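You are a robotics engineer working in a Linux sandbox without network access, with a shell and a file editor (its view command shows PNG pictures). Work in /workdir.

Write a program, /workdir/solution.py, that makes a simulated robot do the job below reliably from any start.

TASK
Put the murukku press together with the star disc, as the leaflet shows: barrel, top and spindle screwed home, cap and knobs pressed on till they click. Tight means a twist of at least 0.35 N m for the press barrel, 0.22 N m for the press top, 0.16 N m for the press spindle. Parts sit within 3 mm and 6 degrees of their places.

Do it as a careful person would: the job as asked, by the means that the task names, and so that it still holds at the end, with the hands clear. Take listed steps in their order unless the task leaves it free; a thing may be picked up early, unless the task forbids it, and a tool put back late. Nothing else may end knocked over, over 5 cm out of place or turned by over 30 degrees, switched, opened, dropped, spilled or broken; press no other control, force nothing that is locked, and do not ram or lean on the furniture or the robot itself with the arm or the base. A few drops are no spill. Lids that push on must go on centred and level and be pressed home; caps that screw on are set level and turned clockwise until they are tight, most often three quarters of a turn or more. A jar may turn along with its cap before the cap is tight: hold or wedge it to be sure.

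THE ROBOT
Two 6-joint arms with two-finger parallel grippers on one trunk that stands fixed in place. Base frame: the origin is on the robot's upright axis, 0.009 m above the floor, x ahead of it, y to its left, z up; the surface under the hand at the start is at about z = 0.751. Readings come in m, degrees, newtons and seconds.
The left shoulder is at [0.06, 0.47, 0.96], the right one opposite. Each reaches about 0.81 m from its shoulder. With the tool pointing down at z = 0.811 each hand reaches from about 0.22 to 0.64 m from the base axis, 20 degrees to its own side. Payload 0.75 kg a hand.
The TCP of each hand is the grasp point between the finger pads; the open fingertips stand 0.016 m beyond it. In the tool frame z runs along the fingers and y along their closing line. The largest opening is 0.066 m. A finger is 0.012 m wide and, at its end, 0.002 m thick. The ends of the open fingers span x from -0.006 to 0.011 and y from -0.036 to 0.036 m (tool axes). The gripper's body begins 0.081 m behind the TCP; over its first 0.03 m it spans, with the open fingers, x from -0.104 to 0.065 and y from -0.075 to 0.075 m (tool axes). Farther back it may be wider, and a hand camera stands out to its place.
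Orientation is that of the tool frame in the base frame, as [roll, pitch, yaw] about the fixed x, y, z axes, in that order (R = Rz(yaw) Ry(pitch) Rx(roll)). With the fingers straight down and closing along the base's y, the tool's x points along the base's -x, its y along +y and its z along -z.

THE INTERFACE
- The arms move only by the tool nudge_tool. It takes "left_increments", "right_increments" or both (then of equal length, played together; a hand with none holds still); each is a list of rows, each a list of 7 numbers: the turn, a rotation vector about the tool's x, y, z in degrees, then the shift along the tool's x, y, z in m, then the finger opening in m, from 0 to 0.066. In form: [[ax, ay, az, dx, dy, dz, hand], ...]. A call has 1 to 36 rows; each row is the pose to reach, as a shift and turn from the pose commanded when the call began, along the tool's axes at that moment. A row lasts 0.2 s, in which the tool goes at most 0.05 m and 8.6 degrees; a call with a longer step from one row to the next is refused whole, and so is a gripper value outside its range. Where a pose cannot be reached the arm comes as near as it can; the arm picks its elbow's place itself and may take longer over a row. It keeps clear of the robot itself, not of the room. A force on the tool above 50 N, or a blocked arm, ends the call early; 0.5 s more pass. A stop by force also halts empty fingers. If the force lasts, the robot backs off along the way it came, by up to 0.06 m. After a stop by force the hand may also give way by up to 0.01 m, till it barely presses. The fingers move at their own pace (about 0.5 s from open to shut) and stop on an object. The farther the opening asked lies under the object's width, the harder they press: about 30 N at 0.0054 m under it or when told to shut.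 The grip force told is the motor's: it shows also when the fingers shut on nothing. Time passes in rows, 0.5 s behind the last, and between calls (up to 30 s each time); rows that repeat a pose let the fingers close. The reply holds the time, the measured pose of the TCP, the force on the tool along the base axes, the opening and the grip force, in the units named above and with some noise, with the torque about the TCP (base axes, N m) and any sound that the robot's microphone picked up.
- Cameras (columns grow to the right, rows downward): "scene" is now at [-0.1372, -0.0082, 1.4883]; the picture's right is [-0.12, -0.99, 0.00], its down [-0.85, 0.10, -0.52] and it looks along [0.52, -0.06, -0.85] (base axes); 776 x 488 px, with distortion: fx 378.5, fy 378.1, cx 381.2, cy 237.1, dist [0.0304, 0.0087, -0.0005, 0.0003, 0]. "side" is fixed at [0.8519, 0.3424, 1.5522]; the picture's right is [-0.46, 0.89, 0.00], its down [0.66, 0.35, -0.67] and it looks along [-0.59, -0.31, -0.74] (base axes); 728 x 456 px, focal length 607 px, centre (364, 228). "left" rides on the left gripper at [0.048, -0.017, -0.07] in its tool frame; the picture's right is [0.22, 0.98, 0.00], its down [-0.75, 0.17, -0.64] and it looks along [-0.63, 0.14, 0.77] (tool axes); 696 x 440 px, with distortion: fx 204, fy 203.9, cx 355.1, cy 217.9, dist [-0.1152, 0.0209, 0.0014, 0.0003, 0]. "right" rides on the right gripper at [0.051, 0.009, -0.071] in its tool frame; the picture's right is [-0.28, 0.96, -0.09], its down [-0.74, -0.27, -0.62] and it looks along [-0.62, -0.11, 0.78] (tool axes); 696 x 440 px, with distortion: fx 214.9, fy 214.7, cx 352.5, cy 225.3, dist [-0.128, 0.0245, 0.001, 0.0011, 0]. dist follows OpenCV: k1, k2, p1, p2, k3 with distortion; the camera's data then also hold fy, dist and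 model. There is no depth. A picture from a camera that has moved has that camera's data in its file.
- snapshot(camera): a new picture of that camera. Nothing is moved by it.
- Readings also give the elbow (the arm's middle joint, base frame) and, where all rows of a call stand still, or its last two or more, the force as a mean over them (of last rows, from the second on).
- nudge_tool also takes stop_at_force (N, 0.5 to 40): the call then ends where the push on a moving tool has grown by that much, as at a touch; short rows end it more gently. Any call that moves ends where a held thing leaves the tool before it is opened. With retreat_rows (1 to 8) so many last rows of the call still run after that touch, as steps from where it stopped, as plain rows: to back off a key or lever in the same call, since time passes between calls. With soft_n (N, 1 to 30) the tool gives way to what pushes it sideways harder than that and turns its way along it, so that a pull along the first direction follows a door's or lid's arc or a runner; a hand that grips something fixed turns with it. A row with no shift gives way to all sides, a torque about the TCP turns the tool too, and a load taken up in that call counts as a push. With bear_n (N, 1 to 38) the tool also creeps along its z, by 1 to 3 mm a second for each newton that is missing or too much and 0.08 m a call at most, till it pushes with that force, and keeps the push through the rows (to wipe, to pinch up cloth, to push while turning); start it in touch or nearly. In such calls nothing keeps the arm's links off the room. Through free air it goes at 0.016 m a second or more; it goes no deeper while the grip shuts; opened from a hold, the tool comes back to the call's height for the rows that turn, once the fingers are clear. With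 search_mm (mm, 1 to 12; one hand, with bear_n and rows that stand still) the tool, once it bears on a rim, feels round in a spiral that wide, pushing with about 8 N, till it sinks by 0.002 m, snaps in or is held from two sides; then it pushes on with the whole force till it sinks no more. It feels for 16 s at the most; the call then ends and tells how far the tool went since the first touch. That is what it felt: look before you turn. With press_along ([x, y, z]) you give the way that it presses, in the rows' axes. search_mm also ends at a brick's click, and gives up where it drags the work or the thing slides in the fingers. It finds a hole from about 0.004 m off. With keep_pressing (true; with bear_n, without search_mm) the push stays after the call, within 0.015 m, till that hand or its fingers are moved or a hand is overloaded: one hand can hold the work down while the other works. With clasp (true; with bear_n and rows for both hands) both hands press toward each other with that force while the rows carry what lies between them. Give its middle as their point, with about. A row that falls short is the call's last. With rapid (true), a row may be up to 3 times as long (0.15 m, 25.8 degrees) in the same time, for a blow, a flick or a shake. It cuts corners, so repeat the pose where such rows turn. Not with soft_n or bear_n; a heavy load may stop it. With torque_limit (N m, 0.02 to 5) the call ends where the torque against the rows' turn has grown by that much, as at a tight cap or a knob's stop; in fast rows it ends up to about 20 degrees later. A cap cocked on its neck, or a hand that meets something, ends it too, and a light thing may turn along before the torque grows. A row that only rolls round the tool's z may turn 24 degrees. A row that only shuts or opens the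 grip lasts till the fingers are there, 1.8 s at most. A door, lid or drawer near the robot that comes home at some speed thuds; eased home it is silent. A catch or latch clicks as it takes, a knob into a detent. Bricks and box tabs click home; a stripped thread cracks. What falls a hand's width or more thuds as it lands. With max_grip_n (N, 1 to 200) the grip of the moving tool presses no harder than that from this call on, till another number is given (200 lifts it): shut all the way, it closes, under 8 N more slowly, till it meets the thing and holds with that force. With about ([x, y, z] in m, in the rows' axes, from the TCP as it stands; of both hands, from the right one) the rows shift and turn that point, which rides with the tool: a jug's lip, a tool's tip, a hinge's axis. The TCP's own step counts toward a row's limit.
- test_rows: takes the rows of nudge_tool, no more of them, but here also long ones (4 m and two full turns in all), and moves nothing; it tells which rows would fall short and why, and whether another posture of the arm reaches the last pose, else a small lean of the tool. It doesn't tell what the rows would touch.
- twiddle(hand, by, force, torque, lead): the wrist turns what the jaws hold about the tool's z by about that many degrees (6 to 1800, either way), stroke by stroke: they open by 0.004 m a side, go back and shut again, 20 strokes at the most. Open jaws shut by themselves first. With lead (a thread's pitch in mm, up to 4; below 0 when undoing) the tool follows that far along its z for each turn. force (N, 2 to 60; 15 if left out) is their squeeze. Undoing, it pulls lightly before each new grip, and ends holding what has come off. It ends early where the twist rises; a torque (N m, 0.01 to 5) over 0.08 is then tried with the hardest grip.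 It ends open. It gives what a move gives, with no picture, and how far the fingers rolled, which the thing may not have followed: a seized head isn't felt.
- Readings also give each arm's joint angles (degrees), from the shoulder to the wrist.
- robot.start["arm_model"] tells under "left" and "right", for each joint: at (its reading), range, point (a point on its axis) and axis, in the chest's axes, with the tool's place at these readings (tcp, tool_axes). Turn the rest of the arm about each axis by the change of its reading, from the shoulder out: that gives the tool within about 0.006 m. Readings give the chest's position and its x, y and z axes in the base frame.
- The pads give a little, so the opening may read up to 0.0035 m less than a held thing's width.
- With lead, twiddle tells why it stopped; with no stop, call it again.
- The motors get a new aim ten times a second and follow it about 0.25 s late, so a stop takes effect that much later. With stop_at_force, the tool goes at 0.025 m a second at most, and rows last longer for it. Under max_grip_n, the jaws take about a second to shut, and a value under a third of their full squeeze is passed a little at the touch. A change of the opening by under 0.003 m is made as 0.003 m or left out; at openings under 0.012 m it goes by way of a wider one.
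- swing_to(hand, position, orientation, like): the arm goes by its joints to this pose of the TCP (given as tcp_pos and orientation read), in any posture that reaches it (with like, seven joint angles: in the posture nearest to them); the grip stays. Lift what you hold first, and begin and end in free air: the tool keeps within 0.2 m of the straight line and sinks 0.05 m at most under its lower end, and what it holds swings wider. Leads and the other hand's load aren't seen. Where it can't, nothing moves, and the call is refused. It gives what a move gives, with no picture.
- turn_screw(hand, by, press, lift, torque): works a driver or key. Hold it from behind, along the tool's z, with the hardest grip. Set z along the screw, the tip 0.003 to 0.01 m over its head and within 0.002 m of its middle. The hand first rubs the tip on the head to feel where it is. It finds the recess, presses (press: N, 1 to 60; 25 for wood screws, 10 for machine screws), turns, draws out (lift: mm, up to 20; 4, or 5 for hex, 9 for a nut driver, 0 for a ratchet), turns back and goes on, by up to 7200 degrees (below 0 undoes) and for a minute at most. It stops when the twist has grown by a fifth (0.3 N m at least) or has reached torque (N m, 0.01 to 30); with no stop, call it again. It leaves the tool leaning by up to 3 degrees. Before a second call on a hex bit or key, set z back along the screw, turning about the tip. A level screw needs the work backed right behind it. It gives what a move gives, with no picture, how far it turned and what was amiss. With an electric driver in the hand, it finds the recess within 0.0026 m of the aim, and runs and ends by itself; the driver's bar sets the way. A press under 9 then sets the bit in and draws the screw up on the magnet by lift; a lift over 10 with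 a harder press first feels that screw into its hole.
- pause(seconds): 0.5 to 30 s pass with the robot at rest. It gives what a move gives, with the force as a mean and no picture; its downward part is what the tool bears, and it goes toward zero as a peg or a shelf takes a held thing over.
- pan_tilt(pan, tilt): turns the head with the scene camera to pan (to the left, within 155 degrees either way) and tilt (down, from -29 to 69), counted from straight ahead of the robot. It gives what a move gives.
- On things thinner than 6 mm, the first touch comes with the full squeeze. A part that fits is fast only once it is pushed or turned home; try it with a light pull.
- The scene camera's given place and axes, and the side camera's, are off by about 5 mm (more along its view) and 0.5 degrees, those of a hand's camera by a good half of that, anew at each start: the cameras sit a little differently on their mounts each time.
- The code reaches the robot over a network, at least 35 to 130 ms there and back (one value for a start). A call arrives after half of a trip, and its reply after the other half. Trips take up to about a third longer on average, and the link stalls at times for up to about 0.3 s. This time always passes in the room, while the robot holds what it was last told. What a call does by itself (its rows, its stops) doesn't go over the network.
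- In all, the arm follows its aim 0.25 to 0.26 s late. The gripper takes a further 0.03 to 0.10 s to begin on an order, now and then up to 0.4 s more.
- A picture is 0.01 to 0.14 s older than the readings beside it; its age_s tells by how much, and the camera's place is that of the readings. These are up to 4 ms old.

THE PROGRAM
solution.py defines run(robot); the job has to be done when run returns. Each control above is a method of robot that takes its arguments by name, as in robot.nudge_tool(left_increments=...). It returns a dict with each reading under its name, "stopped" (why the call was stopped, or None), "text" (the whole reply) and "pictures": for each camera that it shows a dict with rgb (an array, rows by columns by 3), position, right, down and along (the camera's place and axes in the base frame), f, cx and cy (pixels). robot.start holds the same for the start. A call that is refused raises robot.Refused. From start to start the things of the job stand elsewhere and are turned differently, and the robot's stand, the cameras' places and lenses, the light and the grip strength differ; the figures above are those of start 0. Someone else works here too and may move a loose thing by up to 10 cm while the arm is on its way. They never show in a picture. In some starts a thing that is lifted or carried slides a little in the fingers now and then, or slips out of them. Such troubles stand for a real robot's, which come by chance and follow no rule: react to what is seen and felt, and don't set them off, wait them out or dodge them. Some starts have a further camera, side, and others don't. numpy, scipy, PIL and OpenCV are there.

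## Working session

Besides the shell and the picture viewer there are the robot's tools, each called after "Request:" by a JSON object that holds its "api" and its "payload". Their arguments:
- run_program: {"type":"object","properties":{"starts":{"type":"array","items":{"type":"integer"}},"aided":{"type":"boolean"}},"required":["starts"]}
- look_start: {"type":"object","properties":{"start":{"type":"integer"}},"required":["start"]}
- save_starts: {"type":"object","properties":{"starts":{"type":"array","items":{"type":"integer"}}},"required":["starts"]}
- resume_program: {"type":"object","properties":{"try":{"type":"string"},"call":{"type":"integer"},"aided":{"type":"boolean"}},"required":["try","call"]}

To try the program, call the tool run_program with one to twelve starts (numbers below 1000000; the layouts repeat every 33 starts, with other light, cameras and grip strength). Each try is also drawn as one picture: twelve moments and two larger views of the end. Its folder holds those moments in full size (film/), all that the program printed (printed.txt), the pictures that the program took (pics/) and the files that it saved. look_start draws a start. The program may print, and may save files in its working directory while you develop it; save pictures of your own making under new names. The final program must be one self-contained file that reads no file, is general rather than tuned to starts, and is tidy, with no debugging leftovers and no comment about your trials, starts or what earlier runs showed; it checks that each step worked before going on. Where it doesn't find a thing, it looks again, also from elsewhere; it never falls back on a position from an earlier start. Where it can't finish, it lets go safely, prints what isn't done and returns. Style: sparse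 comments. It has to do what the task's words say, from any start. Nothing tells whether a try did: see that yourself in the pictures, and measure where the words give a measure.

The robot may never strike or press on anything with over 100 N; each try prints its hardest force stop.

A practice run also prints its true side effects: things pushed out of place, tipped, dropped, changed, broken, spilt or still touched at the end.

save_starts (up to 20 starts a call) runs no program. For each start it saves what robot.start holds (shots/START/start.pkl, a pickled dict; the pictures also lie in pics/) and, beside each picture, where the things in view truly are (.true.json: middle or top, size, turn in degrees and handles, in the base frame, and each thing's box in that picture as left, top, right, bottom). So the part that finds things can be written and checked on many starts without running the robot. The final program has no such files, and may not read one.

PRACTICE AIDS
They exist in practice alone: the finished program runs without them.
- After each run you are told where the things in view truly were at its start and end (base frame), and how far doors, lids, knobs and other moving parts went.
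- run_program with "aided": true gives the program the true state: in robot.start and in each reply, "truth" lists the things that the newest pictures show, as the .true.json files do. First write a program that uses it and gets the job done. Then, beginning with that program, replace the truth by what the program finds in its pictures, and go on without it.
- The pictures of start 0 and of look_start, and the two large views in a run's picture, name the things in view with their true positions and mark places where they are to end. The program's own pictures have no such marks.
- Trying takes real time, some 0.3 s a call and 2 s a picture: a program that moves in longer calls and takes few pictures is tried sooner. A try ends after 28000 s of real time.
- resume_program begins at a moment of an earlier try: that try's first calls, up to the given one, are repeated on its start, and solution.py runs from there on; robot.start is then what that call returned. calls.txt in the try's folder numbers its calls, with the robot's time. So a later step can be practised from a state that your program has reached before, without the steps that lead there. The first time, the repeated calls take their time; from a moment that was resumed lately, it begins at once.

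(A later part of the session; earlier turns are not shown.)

View /workdir/tmp/a.png

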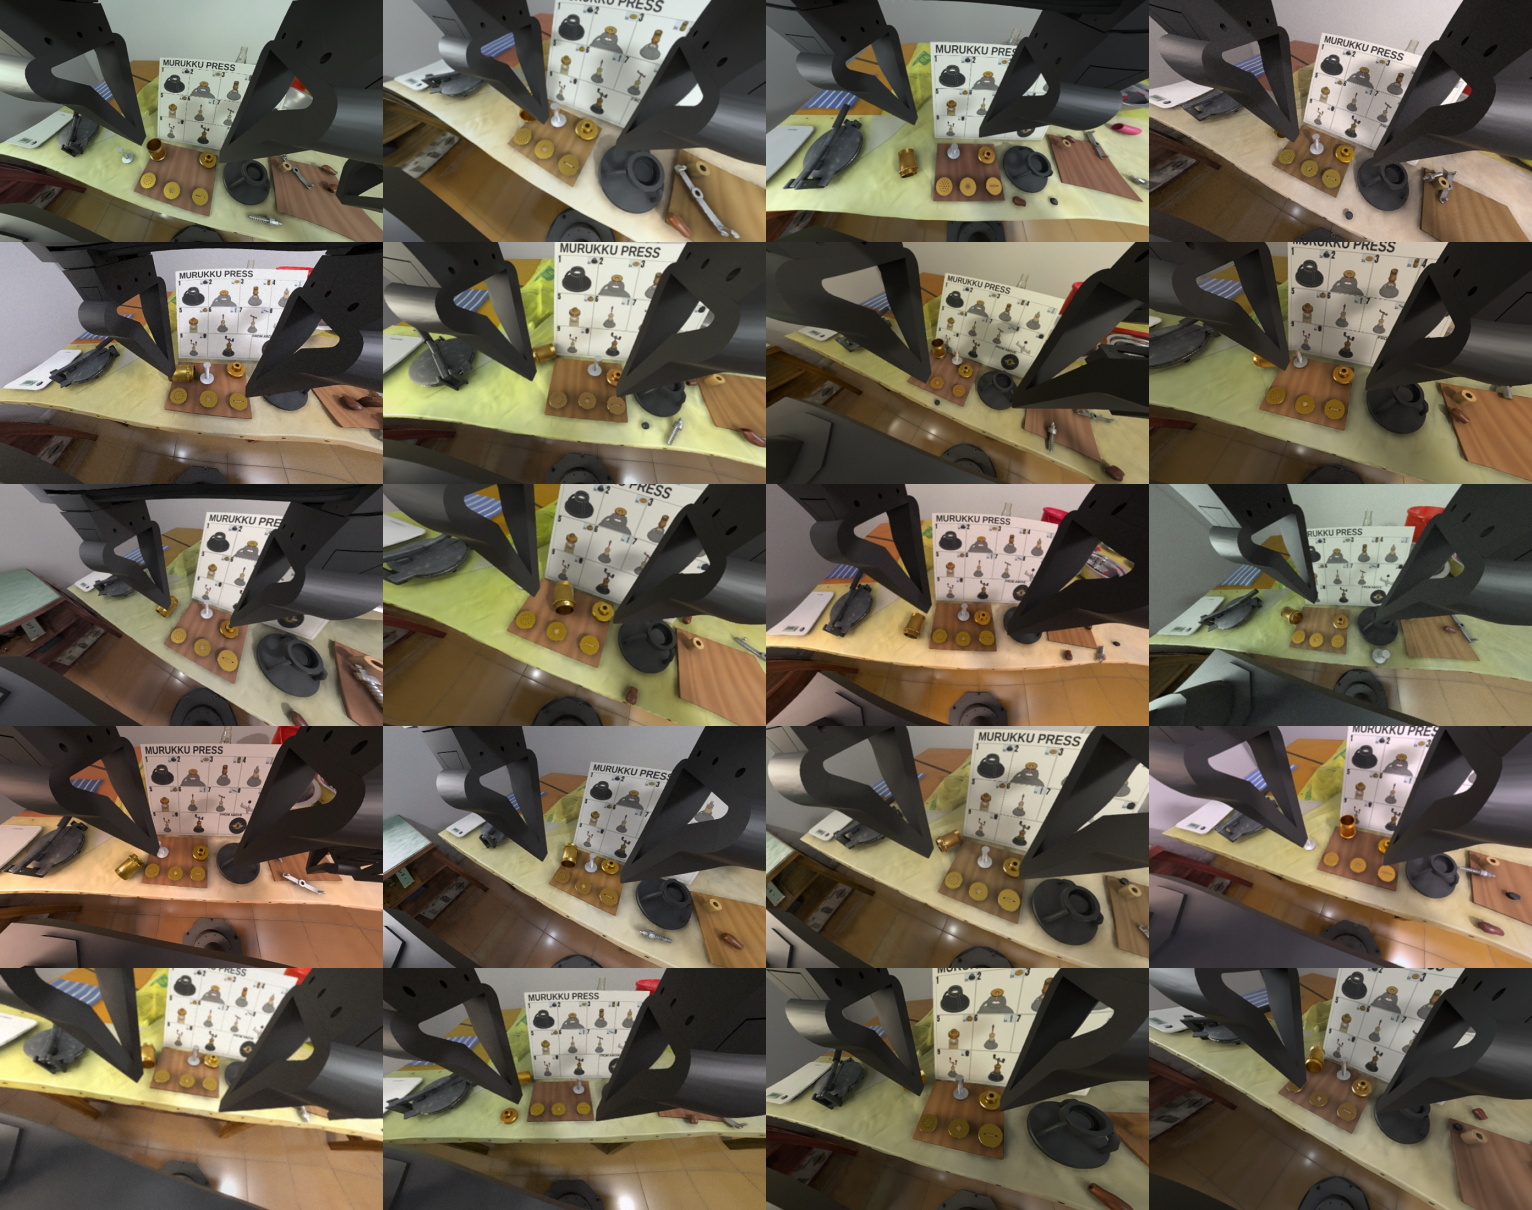

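```bash
cd /workdir; cat > exp_base.py <<'E'
import numpy as np, cv2, pickle, time
from scipy.spatial.transform import Rotation as Rot

def rpy(a): return Rot.from_euler('xyz', a, degrees=True).as_matrix()
def rv(v): return Rot.from_rotvec(v, degrees=True).as_matrix()
DOWN = np.diag([-1., 1, -1])
class Bot:
    def __init__(s, robot):
        s.r = robot; s.last = robot.start; s.log = []
        s.cmd = {h: s.meas(h) for h in ('left', 'right')}
        s.open = {h: 0.066 for h in ('left', 'right')}
        s.rec('start', robot.start)
    def rec(s, what, rep):
        s.log.append((what, {k: v for k, v in rep.items() if k != 'pictures'}, {h: (s.cmd[h][0].copy(), s.cmd[h][1].copy()) for h in s.cmd}, list(rep.get('pictures', {}) or {})))
        pickle.dump(s.log, open('log.pkl', 'wb'))
    def meas(s, h): return np.array(s.last[h + '_tcp_pos']), rpy(s.last[h + '_orientation'])
    def move(s, h, p, R=None, op=None, step=0.04, ang=8, hold=0, show=True, **kw):
        p0, R0 = s.cmd[h]; R = R0 if R is None else R; p = np.array(p, float)
        if op is not None: s.open[h] = op
        d = R0.T @ (p - p0); w = Rot.from_matrix(R0.T @ R).as_rotvec(degrees=True)
        n = int(max(1, np.ceil(np.linalg.norm(d) / step), np.ceil(np.linalg.norm(w) / ang)))
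        rows = [[*(w * k / n), *(d * k / n), s.open[h]] for k in list(range(1, n + 1)) + [n] * hold]
        rows = [[float(x) for x in r] for r in rows]
        s.last = s.r.nudge_tool(**{h + '_increments': rows}, **kw)
        s.cmd[h] = (p, R); s.rec('move', s.last)
        m, Rm = s.meas(h)
        if show: print(h, 't', s.last['clock'], 'cmd', p.round(4), 'err mm', ((m - p) * 1e3).round(1), Rot.from_matrix(Rm @ R.T).as_rotvec(degrees=True).round(1), 'F', s.last[h + '_wrist_force'], 'q', s.last[h + '_joint angles'], s.last['stopped'], list(s.last['pictures']))
        return s.last
    def snap(s, c):
        rep = s.r.snapshot(camera=c); s.rec('snap', rep); return rep
E
cat exp_base.py > solution.py; cat >> solution.py <<'E'
def run(robot):
    b = Bot(robot)
    print([x for x in dir(robot) if not x.startswith('_')])
    print(robot.start.get('truth'))
    r = b.move('right', [0.33, -0.3, 1.0], DOWN)
    print(r['text']); print(r.keys())
    Rl = rv([0, -25, 0]) @ DOWN
    for y, x, z in [(0.22, 0.50, 0.98), (0.10, 0.50, 0.98), (0.0, 0.50, 0.98), (0.0, 0.47, 0.90), (0.10, 0.47, 0.90), (0.22, 0.47, 0.90)]:
        b.move('left', [x, y, z], Rl)
        r = b.snap('left')
    print(r['text']); print(r.keys())
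    for p in [(0.39, 0.38, 0.87), (0.41, 0.27, 0.88), (0.32, 0.19, 0.82), (0.43, 0.10, 0.85), (0.39, -0.03, 0.88)]:
        b.move('left', [p[0], p[1], 0.89], DOWN)
        b.move('left', p, DOWN)
        b.snap('left')
    b.move('left', [0.3, 0.4, 1.0], DOWN)
    for p in [(0.30, -0.074, 0.82), (0.44, -0.2, 0.84), (0.42, -0.3, 0.82), (0.325, -0.365, 0.80)]:
        b.move('right', [p[0], p[1], 0.87], DOWN)
        b.move('right', p, DOWN)
        b.snap('right')
        b.move('right', [p[0], p[1], 0.87], DOWN)
    b.move('right', [0.3, -0.45, 1.0], DOWN)
    b.snap('scene')
    print(robot.test_rows(right_increments=[[0,80,0,0,0,0.1,0.066]]))
E
```

```text
(no output)
```

Request:
{"api": "run_program", "payload": {"starts": [0], "aided": true}}

```text
start 0: the program ran to its end; ended at 38 s after 48 calls; force stops 0; side effects: none; picture: runs/002_start0/film.png
truly, at the start (base frame, m): press stand middle [0.413, -0.03, 0.79], turned -84.0 degrees; star disc middle [0.329, 0.19, 0.77], turned -84.0 degrees; press piston middle [0.388, 0.383, 0.788], turned 20.0 degrees; cross handle middle [0.467, -0.204, 0.772], turned 30.0 degrees; press barrel middle [0.428, 0.273, 0.797], turned -17.0 degrees; press top middle [0.448, 0.1, 0.776], turned -23.0 degrees; press spindle middle [0.308, -0.074, 0.761], turned 145.0 degrees; spindle cap middle [0.331, -0.365, 0.757], turned 45.0 degrees; wooden knob middle [0.489, -0.323, 0.771], turned -129.0 degrees; wooden knob middle [0.428, -0.299, 0.771], turned 114.0 degrees; spindle board middle [0.417, -0.233, 0.77], turned -94.0 degrees; ribbon disc middle [0.332, 0.107, 0.77], turned -92.0 degrees; disc board middle [0.387, 0.187, 0.76], turned -92.0 degrees; pinhole disc middle [0.336,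 0.27, 0.77], turned -92.0 degrees; murukku leaflet middle [0.6, 0.104, 0.884], turned -90.0 degrees
truly, at the end (base frame, m): press stand middle [0.413, -0.03, 0.79], turned -84.0 degrees; star disc middle [0.329, 0.19, 0.77], turned -84.0 degrees; press piston middle [0.388, 0.383, 0.788], turned 20.0 degrees; cross handle middle [0.467, -0.204, 0.772], turned 30.0 degrees; press barrel middle [0.428, 0.273, 0.797], turned -17.0 degrees; press top middle [0.448, 0.1, 0.776], turned -23.0 degrees; press spindle middle [0.308, -0.074, 0.761], turned 145.0 degrees; spindle cap middle [0.331, -0.365, 0.757], turned 45.0 degrees; wooden knob middle [0.489, -0.323, 0.771], turned -129.0 degrees; wooden knob middle [0.428, -0.299, 0.771], turned 114.0 degrees; pinhole disc middle [0.336, 0.27, 0.77], turned -92.0 degrees; spindle board middle [0.417, -0.233, 0.77], turned -94.0 degrees; disc board middle [0.387, 0.187, 0.76], turned -92.0 degrees; bottle cap middle [0.564, -0.515, 0.769], turned -14.0 degrees; press plate middle [0.429, 0.674, 0.785], turned to -0.0 degrees (shut 0.0, open 112.0); puri press middle [0.427, 0.674, 0.785], turned -51.0 degrees
truly, parts that move: press plate turns from 0 (shut) to 112 (open) degrees: -0 at the start, -0 to -0 on the way, -0 at the end; press lever turns from 0 (shut) to 140 (open) degrees: -0 at the start, -0 to -0 on the way, -0 at the end
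 1.0, 77.5, 4.4] None []
{'stopped': None, 'text': 'every row is in reach', 'every row is in reach': '', 'truth': [{'name': 'press stand', 'centre': [0.413, -0.03, 0.79], 'size': [0.151, 0.151, 0.076], 'yaw': -84.0, 'tilt': 0, 'foot_top_z': [0.751, 0.828]}, {'name': 'star disc', 'centre': [0.329, 0.19, 0.77], 'size': [0.048, 0.048, 0.003], 'yaw': -84.0, 'tilt': 0, 'foot_top_z': [0.769, 0.771]}, {'name': 'press piston', 'centre': [0.388, 0.383, 0.788], 'size': [0.043, 0.043, 0.073], 'yaw': 20.0, 'tilt': 0, 'foot_top_z': [0.751, 0.824]}, {'name': 'cross handle', 'centre': [0.467, -0.204, 0.772], 'size': [0.123, 0.022, 0.024], 'yaw': 30.0, 'tilt': 0, 'foot_top_z': [0.759, 0.784]}, {'name': 'press barrel', 'centre': [0.428, 0.273, 0.797], 'size': [0.056, 0.056, 0.075], 'yaw': -17.0, 'tilt': 0, 'foot_top_z': [0.759, 0.835]}, {'name': 'press top', 'centre': [0.448, 0.1, 0.776], 'size': [0.058, 0.058, 0.032], 'yaw': -23.0, 'tilt': 0, 'foot_top_z': [0.759, 0.792]}, {'name': 'press spindle', 'centre': [0.308, -0.074, 0.761], 'size': [0.022, 0.022, 0.081], 'yaw': 145.0, 'tilt': 84, 'foot_top_z': [0.744, 0.778]}, {'name': 'spindle cap', 'centre': [0.331, -0.365, 0.757], 'size': [0.018, 0.018, 0.012], 'yaw': 45.0, 'tilt': 0, 'foot_top_z': [0.751, 0.763]}, {'name': 'wooden knob', 'centre': [0.489, -0.323, 0.771], 'size': [0.023, 0.023, 0.031], 'yaw': -129.0, 'tilt': 90, 'foot_top_z': [0.759, 0.783]}, {'name': 'wooden knob', 'centre': [0.428, -0.299, 0.771], 'size': [0.023, 0.023, 0.031], 'yaw': 114.0, 'tilt': 90, 'foot_top_z': [0.759, 0.783]}, {'name': 'pinhole disc', 'centre': [0.336, 0.27, 0.77], 'size': [0.048, 0.048, 0.003], 'yaw': -92.0, 'tilt': 0, 'foot_top_z': [0.769, 0.771]}, {'name': 'spindle board', 'centre': [0.417, -0.233, 0.77], 'size': [0.221, 0.181, 0.038], 'yaw': -94.0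, 'tilt': 0, 'foot_top_z': [0.751, 0.79]}, {'name': 'disc board', 'centre': [0.387, 0.187, 0.76], 'size': [0.234, 0.19, 0.017], 'yaw': -92.0, 'tilt': 0, 'foot_top_z': [0.751, 0.769]}, {'name': 'bottle cap', 'centre': [0.564, -0.515, 0.769], 'size': [0.037, 0.037, 0.051], 'yaw': -14.0, 'tilt': 90, 'foot_top_z': [0.747, 0.792]}, {'name': 'press plate', 'centre': [0.429, 0.674, 0.785], 'handles': [[0.38, 0.579, 0.785]], 'moves': 'turns', 'axis': [-0.63, 0.78, 0.0], 'pivot': [0.51, 0.741, 0.782], 'now': -0.0, 'shut_open': [0.0, 112.0]}, {'name': 'puri press', 'centre': [0.427, 0.674, 0.785], 'size': [0.18, 0.234, 0.068], 'yaw': -51.0, 'tilt': 0, 'foot_top_z': [0.751, 0.819]}], 'pictures': {}}
```

```bash
cd /workdir; ls runs/002_start0 runs/002_start0/pics; cut -c1-260 runs/002_start0/printed.txt; head -5 runs/002_start0/calls.txt | cut -c1-300
```

```text
runs/002_start0:
calls.txt
film
film.png
log.pkl
pics
printed.txt
solution.py

runs/002_start0/pics:
000_left.json
000_left.png
000_right.json
000_right.png
000_scene.json
000_scene.png
000_side.json
000_side.png
003_left.json
003_left.png
005_left.json
005_left.png
008_left.json
008_left.png
010_left.json
010_left.png
012_left.json
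012_left.png
014_left.json
014_left.png
018_left.json
018_left.png
021_left.json
021_left.png
025_left.json
025_left.png
028_left.json
028_left.png
031_left.json
031_left.png
036_right.json
036_right.png
041_right.json
041_right.png
045_right.json
045_right.png
050_right.json
050_right.png
053_scene.json
053_scene.png
['Refused', 'start']
[{'name': 'press stand', 'centre': [0.413, -0.03, 0.79], 'size': [0.151, 0.151, 0.076], 'yaw': -84.0, 'tilt': 0, 'foot_top_z': [0.751, 0.828]}, {'name': 'star disc', 'centre': [0.329, 0.19, 0.77], 'size': [0.048, 0.048, 0.003], 'yaw': -84.0, 'tilt': 0, 'foot_t
right t 1.6 cmd [ 0.33 -0.3   1.  ] err mm [ 1.7  2.8 -4.6] [-0.3  0.9  0. ] F [7.8, 5.4, 2.1] q [32.3, -4.9, 0.0, 108.2, 0.3, 77.7, 32.1] None []
clock: 1.6
left_tcp_pos: [0.3217, 0.1485, 1.0665]
left_orientation: [179.3, -0.5, 179.9]
left_wrist_force: [2.6, -1.8, 2.6]
left_wrist_torque: [0.17, 0.15, 0.01]
left_opening: 0.0661
left_gripper_force: 0.0
left_joint angles: [50.9, 11.6, 0.0, 73.7, 0.0, 95.6, 50.7]
left_elbow: [0.1351, 0.3778, 1.2419]
right_tcp_pos: [0.3317, -0.2972, 0.9954]
right_orientation: [-179.7, -0.9, -180.0]
right_wrist_force: [7.8, 5.4, 2.1]
right_wrist_torque: [-0.14, 0.13, -0.03]
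right_opening: 0.0661
right_gripper_force: 0.1
right_joint angles: [32.3, -4.9, 0.0, 108.2, 0.3, 77.7, 32.1]
right_elbow: [0.0881, -0.4518, 1.2642]
right joints allow a turn about the tool's z of: [140.0, -200.0]
chest position: [0.0, -0.0001, 0.96]
chest axes: [[1.0, 0.0, 0.0], [0.0, 1.0, 0.0], [0.0, 0.0, 1.0]]
head pan, tilt: [-6.7, 58.4]
dict_keys(['stopped', 'text', 'clock', 'left_tcp_pos', 'left_orientation', 'left_wrist_force', 'left_wrist_torque', 'left_opening', 'left_gripper_force', 'left_joint angles', 'left_elbow', 'right_tcp_pos', 'right_orientation', 'right_wrist_force', 'right_wrist
left t 3.3 cmd [0.5  0.22 0.98] err mm [-3.2 -5.5  8.2] [-0.6 -0.   0.2] F [1.8, -1.0, 3.7] q [35.7, 16.2, 0.0, 85.8, -16.4, 58.1, 42.3] None []
left t 4.5 cmd [0.5  0.1  0.98] err mm [-5.2 -0.7  3. ] [ 0.   0.3 -0.2] F [-10.3, 11.3, -3.4] q [46.5, 32.4, 0.0, 60.9, -18.7, 70.2, 50.1] None []
left t 5.8 cmd [0.5  0.   0.98] err mm [-2.8 21.7  2.3] [-0.4  0.1  0. ] F [-7.9, 10.2, -1.4] q [51.7, 55.9, 0.0, 17.8, -19.0, 90.1, 49.0] None []
left t 7.0 cmd [0.47 0.   0.9 ] err mm [ -1.9  25.1 -21.6] [1.3 1.3 0.2] F [11.5, -16.0, -0.9] q [53.9, 47.5, 0.0, 53.5, -21.5, 67.0, 60.1] None []
left t 8.2 cmd [0.47 0.1  0.9 ] err mm [ -3.9  18.9 -12.9] [0.5 1.1 0.3] F [8.5, -9.2, -0.7] q [47.4, 30.7, 0.0, 82.4, -22.5, 52.9, 59.1] None []
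left t 9.4 cmd [0.47 0.22 0.9 ] err mm [-6.3 15.8 -6.9] [0.2 1.  0.2] F [9.0, -6.7, -1.6] q [36.1, 16.5, 0.0, 104.7, -21.6, 41.3, 50.3] None []
taken
dict_keys(['stopped', 'text', 'taken', 'truth', 'pictures'])
left t 11.0 cmd [0.39 0.38 0.89] err mm [ 0.2 19.4 -6.1] [-0.8  0.2  0. ] F [9.0, -1.5, -2.4] q [11.6, 5.8, 0.0, 118.5, 1.0, 55.8, 11.0] None []
left t 11.7 cmd [0.39 0.38 0.87] err mm [ 0.3 20.1  3.3] [-1.  -0.6 -0.1] F [2.6, -0.8, 4.5] q [11.5, 6.7, 0.0, 119.8, 1.0, 52.8, 10.7] None []
left t 12.9 cmd [0.41 0.27 0.89] err mm [-0.1 23.7 -0.4] [-0.8 -0.1 -0.1] F [-7.9, 3.4, -0.4] q [26.4, 13.8, 0.0, 105.8, 0.8, 60.0, 25.8] None []
left t 13.6 cmd [0.41 0.27 0.88] err mm [ 2.3 20.5  4.8] [-1.  -0.5 -0.2] F [1.4, -0.3, 3.3] q [26.7, 14.6, 0.0, 105.6, 0.8, 59.1, 26.1] None []
left t 15.0 cmd [0.32 0.19 0.89] err mm [ 0.4 21.2 -7. ] [ 0.1  0.5 -0.1] F [7.2, -6.6, -1.7] q [44.7, 10.9, 0.0, 111.5, 0.4, 58.1, 44.3] None []
left t 16.0 cmd [0.32 0.19 0.82] err mm [ 1.8 16.9  7.8] [-0.9 -0.6 -0.1] F [2.7, -2.2, 3.6] q [45.0, 17.1, 0.0, 115.1, 0.3, 46.8, 44.6] None []
left t 17.4 cmd [0.43 0.1  0.89] err mm [-5.6 23.2 -0.5] [-0.5 -0.1 -0.1] F [-10.4, 8.8, -1.9] q [43.5, 33.5, 0.0, 73.6, 0.3, 72.5, 43.3] None []
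left t 18.3 cmd [0.43 0.1  0.85] err mm [ 1.  20.6  5. ] [-0.8 -0.4 -0. ] F [2.7, -3.0, 3.4] q [43.2, 36.8, 0.0, 74.6, 0.3, 67.7, 43.0] None []
left t 19.7 cmd [ 0.39 -0.03  0.89] err mm [ 1.2 24.6 -1.5] [-0.2 -0.1 -0.3] F [-11.5, 18.2, -2.1] q [55.1, 54.5, 0.0, 35.0, 0.1, 90.3, 54.7] None []
left t 20.4 cmd [ 0.39 -0.03  0.88] err mm [ 1.9 22.4  4.3] [-0.5 -0.3 -0.3] F [4.3, -5.3, 3.9] q [55.2, 54.9, 0.0, 35.1, 0.1, 89.4, 54.9] None []
left t 23.4 cmd [0.3 0.4 1. ] err mm [ 1.9 18.6 -3.5] [-0.8 -0.1 -0.3] F [7.7, -1.3, 2.2] q [11.4, -19.9, 0.0, 122.7, 0.8, 77.0, 10.9] None []
right t 25.4 cmd [ 0.3   -0.074  0.87 ] err mm [ 0.2 -2.9  6.3] [-0.1  0.  -0.1] F [-5.6, -9.4, 0.7] q [58.6, 26.8, 0.0, 87.8, 0.0, 65.5, 58.6] None []
right t 26.5 cmd [ 0.3   -0.074  0.82 ] err mm [3.6 3.3 9.1] [ 0.7 -0.5 -0.1] F [0.4, 2.2, 4.0] q [58.6, 31.6, 0.0, 89.6, 0.0, 58.0, 58.7] None []
right t 27.5 cmd [ 0.3   -0.074  0.87 ] err mm [ -0.3  -3.2 -15.9] [-1.6  1.  -0.1] F [0.2, -2.3, -5.8] q [58.6, 29.7, 0.0, 87.6, 0.0, 64.6, 58.7] None []
right t 29.0 cmd [ 0.44 -0.2   0.87] err mm [-4.5  2.9 -2.9] [-0.1  0.5 -0.1] F [-6.0, -6.1, -2.3] q [35.9, 28.4, 0.0, 87.0, 0.2, 65.1, 35.9] None []
right t 29.8 cmd [ 0.44 -0.2   0.84] err mm [1.6 4.7 9.6] [ 0.6 -0.5 -0.1] F [2.1, 2.4, 4.2] q [35.6, 30.2, 0.0, 87.6, 0.3, 61.5, 35.6] None []
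right t 30.6 cmd [ 0.44 -0.2   0.87] err mm [ -4.4   0.3 -16.7] [-0.9  1.7 -0.2] F [-1.0, -0.5, -5.2] q [35.6, 30.2, 0.0, 86.8, 0.3, 64.9, 35.6] None []
right t 31.7 cmd [ 0.42 -0.3   0.87] err mm [ -1.2   6.2 -12.6] [-0.2  1.4 -0.1] F [9.1, 6.2, -2.3] q [26.0, 19.2, 0.0, 104.5, 0.5, 57.7, 25.8] None []
right t 32.7 cmd [ 0.42 -0.3   0.82] err mm [3.1 5.1 5.1] [ 0.7 -0.5 -0.1] F [2.3, 1.9, 3.6] q [25.5, 22.2, 0.0, 107.3, 0.6, 49.8, 25.1] None []
right t 33.7 cmd [ 0.42 -0.3   0.87] err mm [ -4.6  -1.1 -14. ] [-0.3  1.8 -0.2] F [-1.2, -0.2, -5.7] q [25.2, 18.6, 0.0, 105.8, 0.6, 57.3, 24.9] None []
right t 34.9 cmd [ 0.325 -0.365  0.87 ] err mm [ 0.8  3.5 -1.9] [ 0.2  0.9 -0.1] F [8.8, 2.8, -2.4] q [21.8, 0.0, 0.0, 129.8, 0.7, 51.0, 21.4] None []
right t 35.8 cmd [ 0.325 -0.365  0.8  ] err mm [3.7 3.7 7.4] [ 0.9 -0.7 -0.3] F [1.6, 0.5, 3.7] q [21.6, 9.1, 0.0, 134.0, 1.0, 36.0, 21.1] None []
right t 36.8 cmd [ 0.325 -0.365  0.87 ] err mm [-3.8  1.  -8.1] [ 0.2  1.3 -0.2] F [-0.2, -0.5, -6.5] q [21.6, 0.2, 0.0, 131.1, 0.9, 49.9, 21.1] None []
right t 38.1 cmd [ 0.3  -0.45  1.  ] err mm [-2.6  2.  -8.5] [ 0.8  1.2 -0.2] F [0.6, 0.9, -5.8] q [4.5, -20.4, 0.0, 124.1, 1.0, 77.5, 4.4] None []
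{'stopped': None, 'text': 'every row is in reach', 'every row is in reach': '', 'truth': [{'name': 'press stand', 'centre': [0.413, -0.03, 0.79], 'size': [0.151, 0.151, 0.076], 'yaw': -84.0, 'tilt': 0, 'foot_top_z': [0.751, 0.828]}, {'name': 'star disc', 'cent
1 1.6 s nudge_tool
2 3.3 s nudge_tool
3 3.4 s snapshot
4 4.5 s nudge_tool
5 4.5 s snapshot
```

View /workdir/runs/002_start0/film.png

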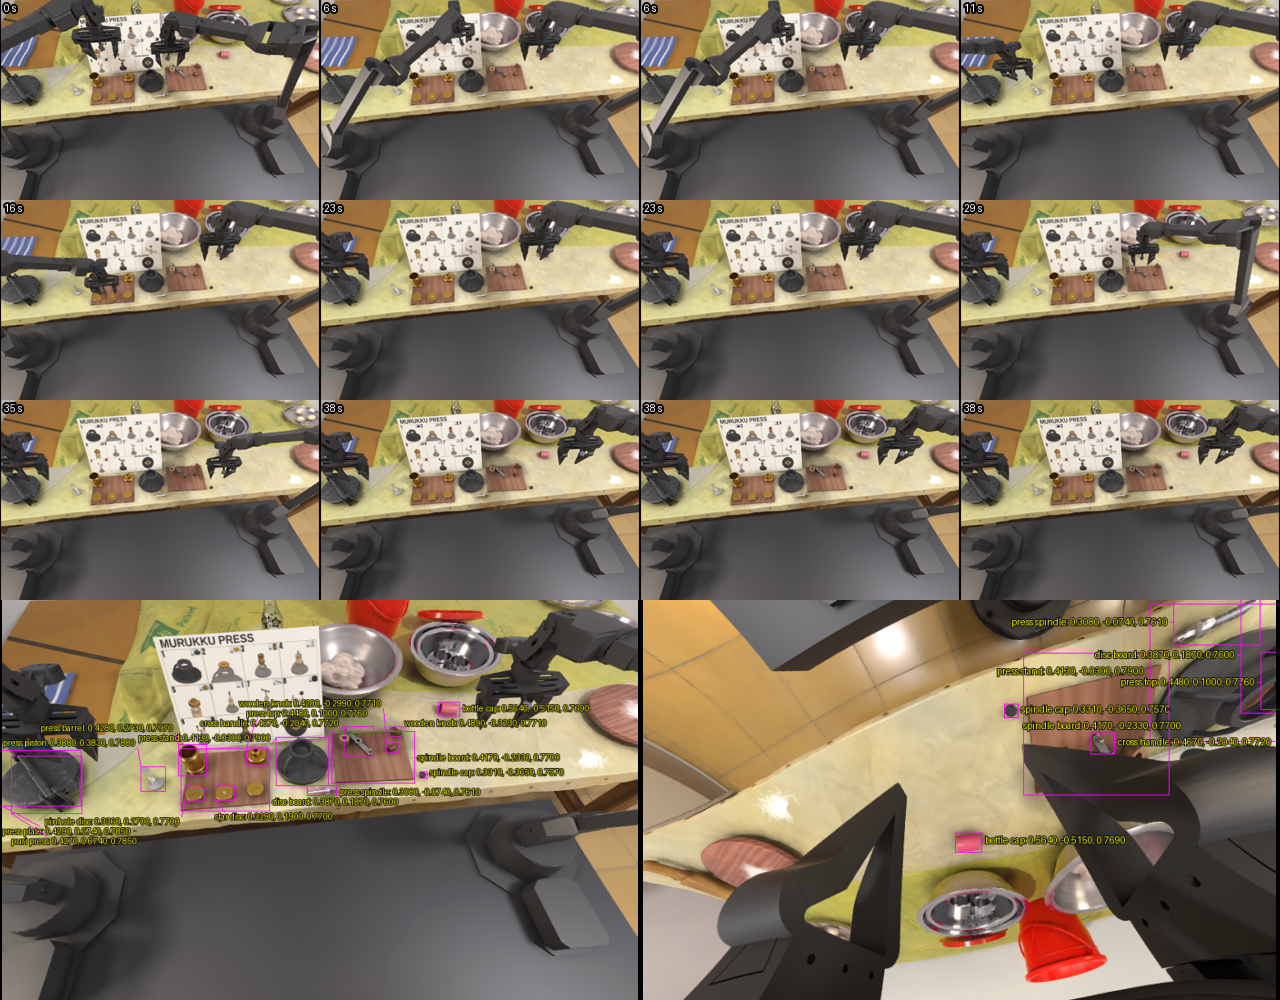

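```bash
cd /workdir; cat > mont.py <<'E'
#!/usr/bin/env python3
import sys,cv2,numpy as np,glob,os,argparse
a=argparse.ArgumentParser(); a.add_argument('f',nargs='+'); a.add_argument('-c',type=int,default=2); a.add_argument('-s',type=float,default=1); a.add_argument('-o',default='/workdir/tmp/a.png'); a.add_argument('-b',type=int,nargs=4); a.add_argument('-g',type=float,default=1)
a=a.parse_args(); ims=[]
for f in a.f:
    im=cv2.imread(f)
    if f.endswith('left.png') or f.endswith('right.png'): im=im[::-1,::-1]
    if a.b: im=im[a.b[1]:a.b[3],a.b[0]:a.b[2]]
    im=cv2.resize(im,None,fx=a.s,fy=a.s,interpolation=cv2.INTER_CUBIC if a.s>1 else cv2.INTER_AREA)
    if a.g!=1: im=(255*(im/255.)**a.g).astype(np.uint8)
    cv2.putText(im,os.path.basename(f)[:-4],(2,12),0,.45,(255,255,0),1); ims.append(im)
H=max(i.shape[0] for i in ims);W=max(i.shape[1] for i in ims);n=-(-len(ims)//a.c)
o=np.zeros((n*H,a.c*W,3),np.uint8)
for k,i in enumerate(ims): o[k//a.c*H:k//a.c*H+i.shape[0],k%a.c*W:k%a.c*W+i.shape[1]]=i
cv2.imwrite(a.o,o)
E
chmod +x mont.py; cd runs/002_start0/pics; ../../../mont.py 003_left.png 005_left.png 008_left.png 010_left.png 012_left.png 014_left.png -s 1.1; ../../../mont.py 018_left.png 021_left.png 025_left.png 028_left.png 031_left.png 036_right.png 041_right.png 045_right.png 050_right.png -c 3 -s 1.7 -b 190 130 490 380 -o /workdir/tmp/b.png
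```

```text
(no output)
```

View /workdir/tmp/a.png

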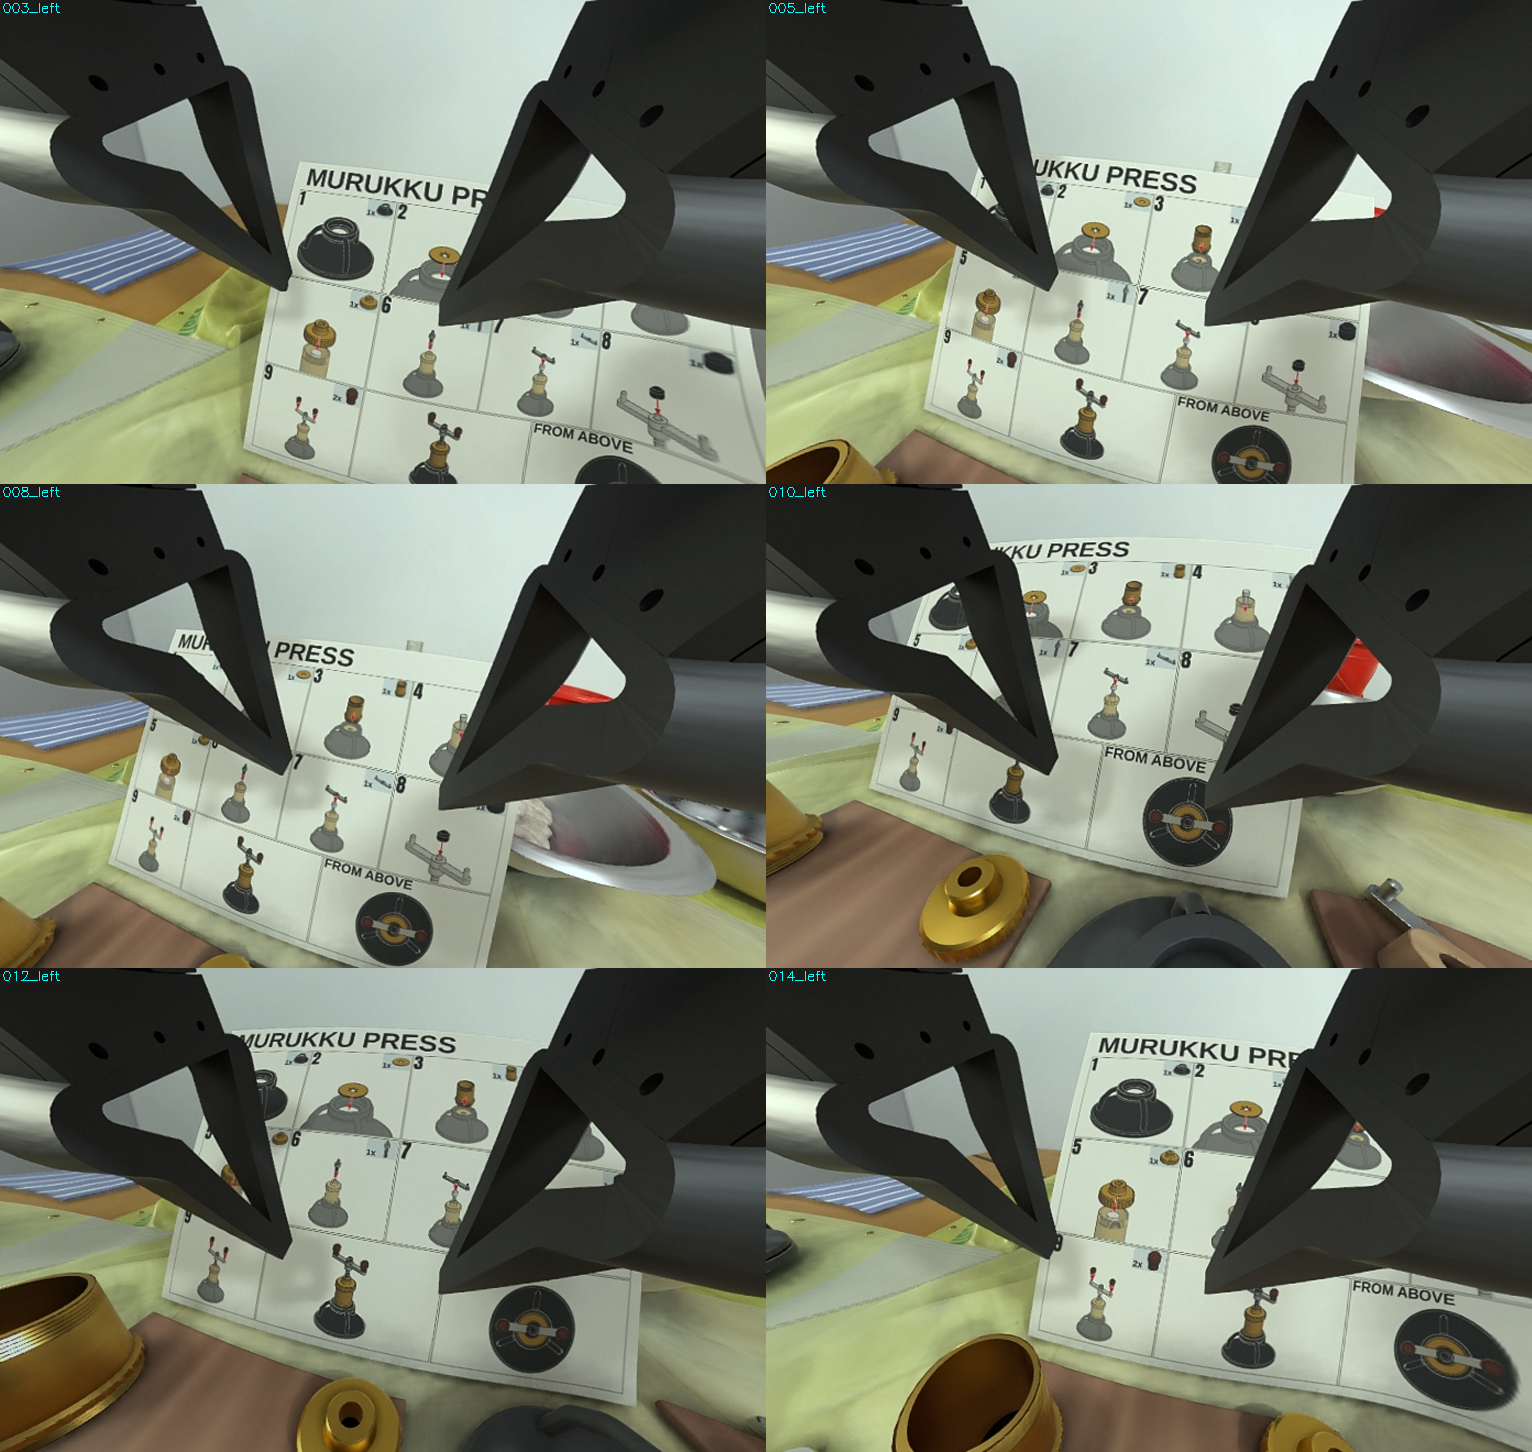

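View /workdir/tmp/b.png

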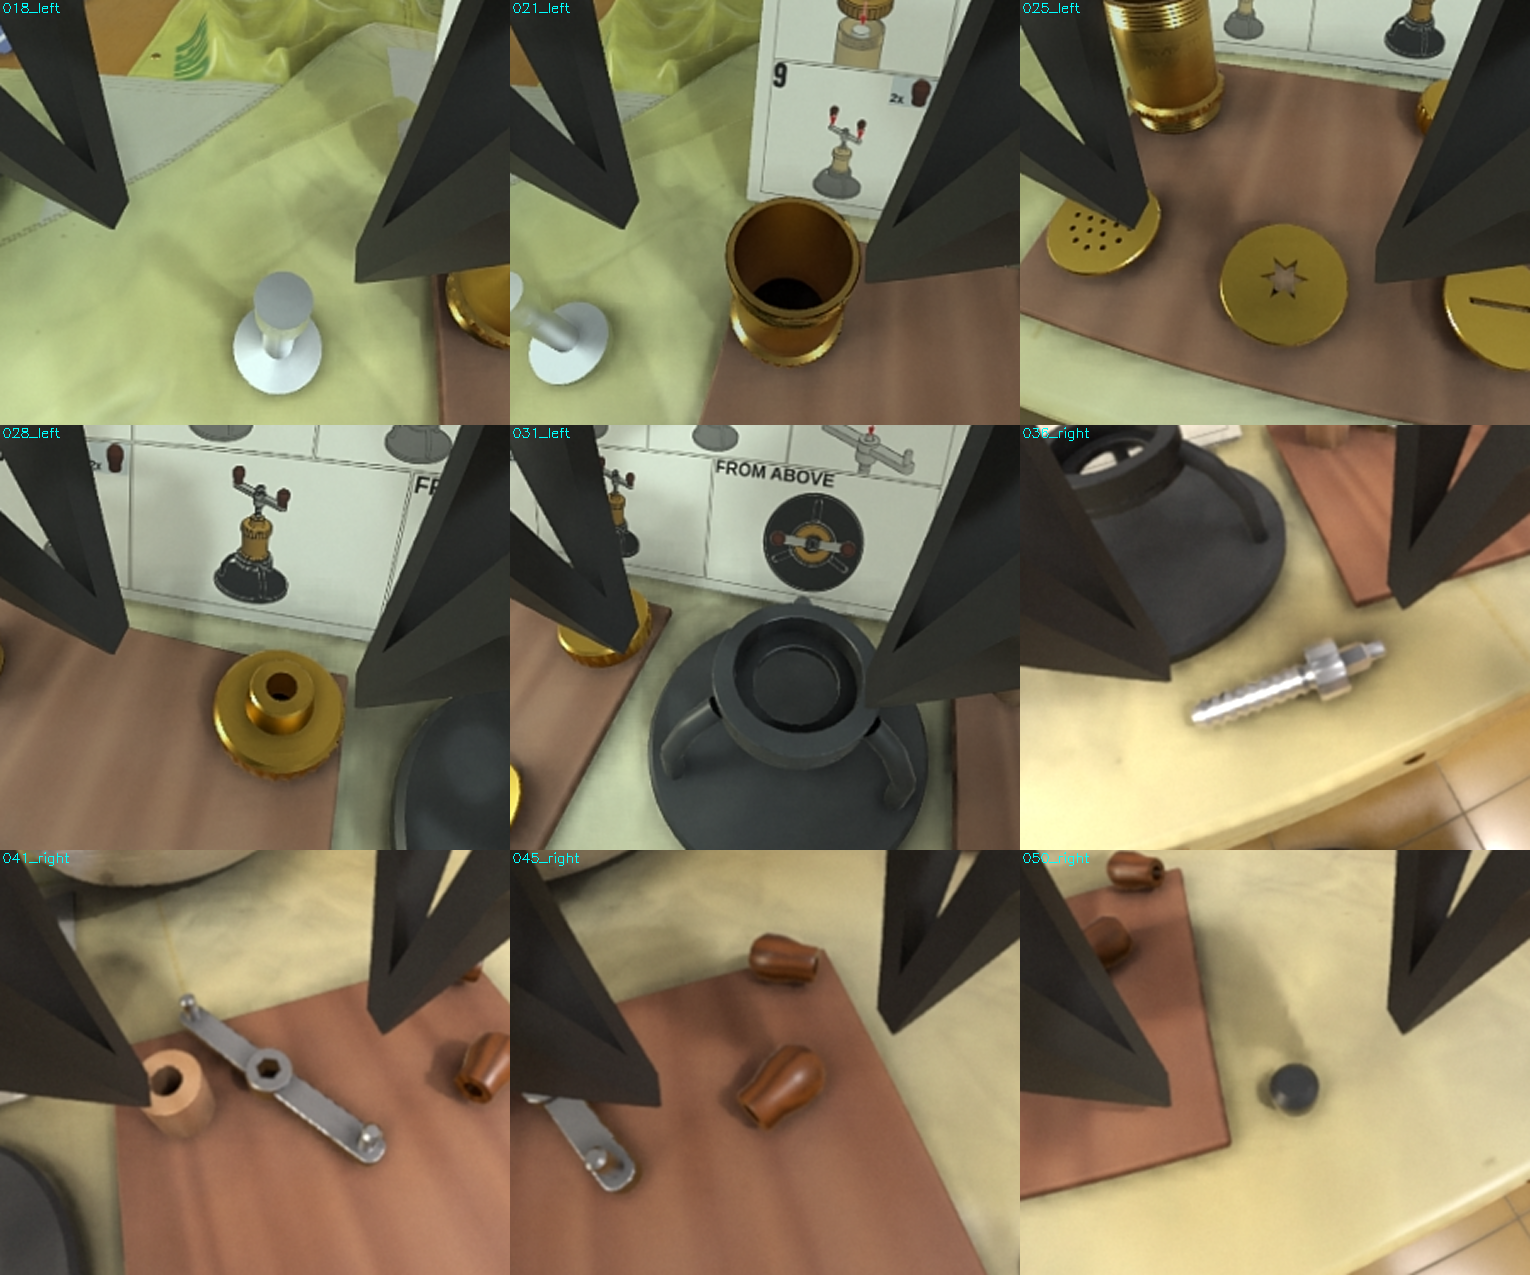

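```bash
cd /workdir; cat > kin.py <<'E'
import numpy as np
from scipy.spatial.transform import Rotation as Rot
def Rz(a):
    c, s = np.cos(a), np.sin(a); return np.array([[c, -s, 0], [s, c, 0], [0, 0, 1.]])
def Ry(a):
    c, s = np.cos(a), np.sin(a); return np.array([[c, 0, s], [0, 1., 0], [-s, 0, c]])
L1, L2, L3, A1 = 0.3059, 0.3, 0.1997, np.radians(11.23)
SH = {'left': np.array([0.06, 0.47, 0.96]), 'right': np.array([0.06, -0.47, 0.96])}
SG = {'left': np.array([-1, 1, 1, -1, 1, -1.]), 'right': np.ones(6)}
def qread(rep, h): return np.radians(np.delete(rep[h + '_joint angles'], 2)) * SG[h]
def fk(h, q):
    B = Rz(q[0]); F = B @ Ry(q[1] + q[2]); R = F @ Rz(q[3]) @ Ry(q[4]) @ Rz(q[5])
    return SH[h] + L1 * (B @ Ry(q[1] + A1))[:, 2] + L2 * F[:, 2] + L3 * R[:, 2], R
def jac(h, q):
    B = Rz(q[0]); F = B @ Ry(q[1] + q[2]); G = F @ Rz(q[3]); R = G @ Ry(q[4])
    s = SH[h]; e = s + L1 * (B @ Ry(q[1] + A1))[:, 2]; w = e + L2 * F[:, 2]; p = w + L3 * R[:, 2]
    ax = np.array([B[:, 2], B[:, 1], B[:, 1], F[:, 2], G[:, 1], R[:, 2]])
    return np.vstack([np.cross(ax, p - np.array([s, s, e, w, w, w])).T, ax.T])
def ik(h, p, R, flip=False):
    w = p - L3 * R[:, 2] - SH[h]; q1 = np.arctan2(w[1], w[0]); r = np.hypot(w[0], w[1]); d = np.linalg.norm(w)
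    b = np.arccos(np.clip((d * d - L1 ** 2 - L2 ** 2) / (2 * L1 * L2), -1, 1))
    q2 = np.arctan2(r, w[2]) - np.arctan2(L2 * np.sin(b), L1 + L2 * np.cos(b)) - A1; q3 = b + A1
    M = (Rz(q1) @ Ry(q2 + q3)).T @ R; s = -1 if flip else 1
    return np.array([q1, q2, q3, np.arctan2(s * M[1, 2], s * M[0, 2]), s * np.arccos(np.clip(M[2, 2], -1, 1)), np.arctan2(s * M[2, 1], -s * M[2, 0])])
E
cat kin.py exp_base.py > solution.py; cat >> solution.py <<'E'
def both(b, tg, n=1, hold=0):
    kw = {}
    for h, (p, R) in tg.items():
        p0, R0 = b.cmd[h]
        d = R0.T @ (p - p0); w = Rot.from_matrix(R0.T @ R).as_rotvec(degrees=True)
        n = int(max(n, np.ceil(np.linalg.norm(d) / .045), np.ceil(np.linalg.norm(w) / 8)))
        kw[h] = (w, d)
    b.last = b.r.nudge_tool(**{h + '_increments': [[float(x) for x in (*(w * k / n), *(d * k / n), 0.066)] for k in list(range(1, n + 1)) + [n] * hold] for h, (w, d) in kw.items()})
    b.cmd.update(tg); b.rec(('both', n, hold), b.last)
def run(robot):
    b = Bot(robot); rng = np.random.default_rng(0)
    for (x, y, z, t) in [(0.33, 0.3, 0.95, 0), (0.36, 0.17, 1.0, 0), (0.42, 0.35, 0.95, 35)]:
        tg = {h: (np.array([x, y * s, z]), rv([0, -t, 0]) @ DOWN) for h, s in (('left', 1), ('right', -1))}
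        both(b, tg)
        q0 = {h: ik(h, *tg[h]) for h in tg}; dq = {h: np.zeros(6) for h in tg}; v = {h: np.ones(6) for h in tg}
        for i in range(70):
            for h in tg:
                v[h] *= np.where(rng.random(6) < 0.1, -1, 1)
                v[h] = np.where(abs(dq[h]) > 2.5, -np.sign(dq[h]), v[h])
                dq[h] = dq[h] + v[h] * rng.choice([0, 0.05, 0.1, 0.2, 0.5, 1, 2], 6)
            both(b, {h: fk(h, q0[h] + np.radians(dq[h])) for h in tg}, n=1 if i < 40 else 3)
            if i % 10 == 9:
                both(b, dict(b.cmd), hold=3)
    print(b.last['text'])
E
```

```text
(no output)
```

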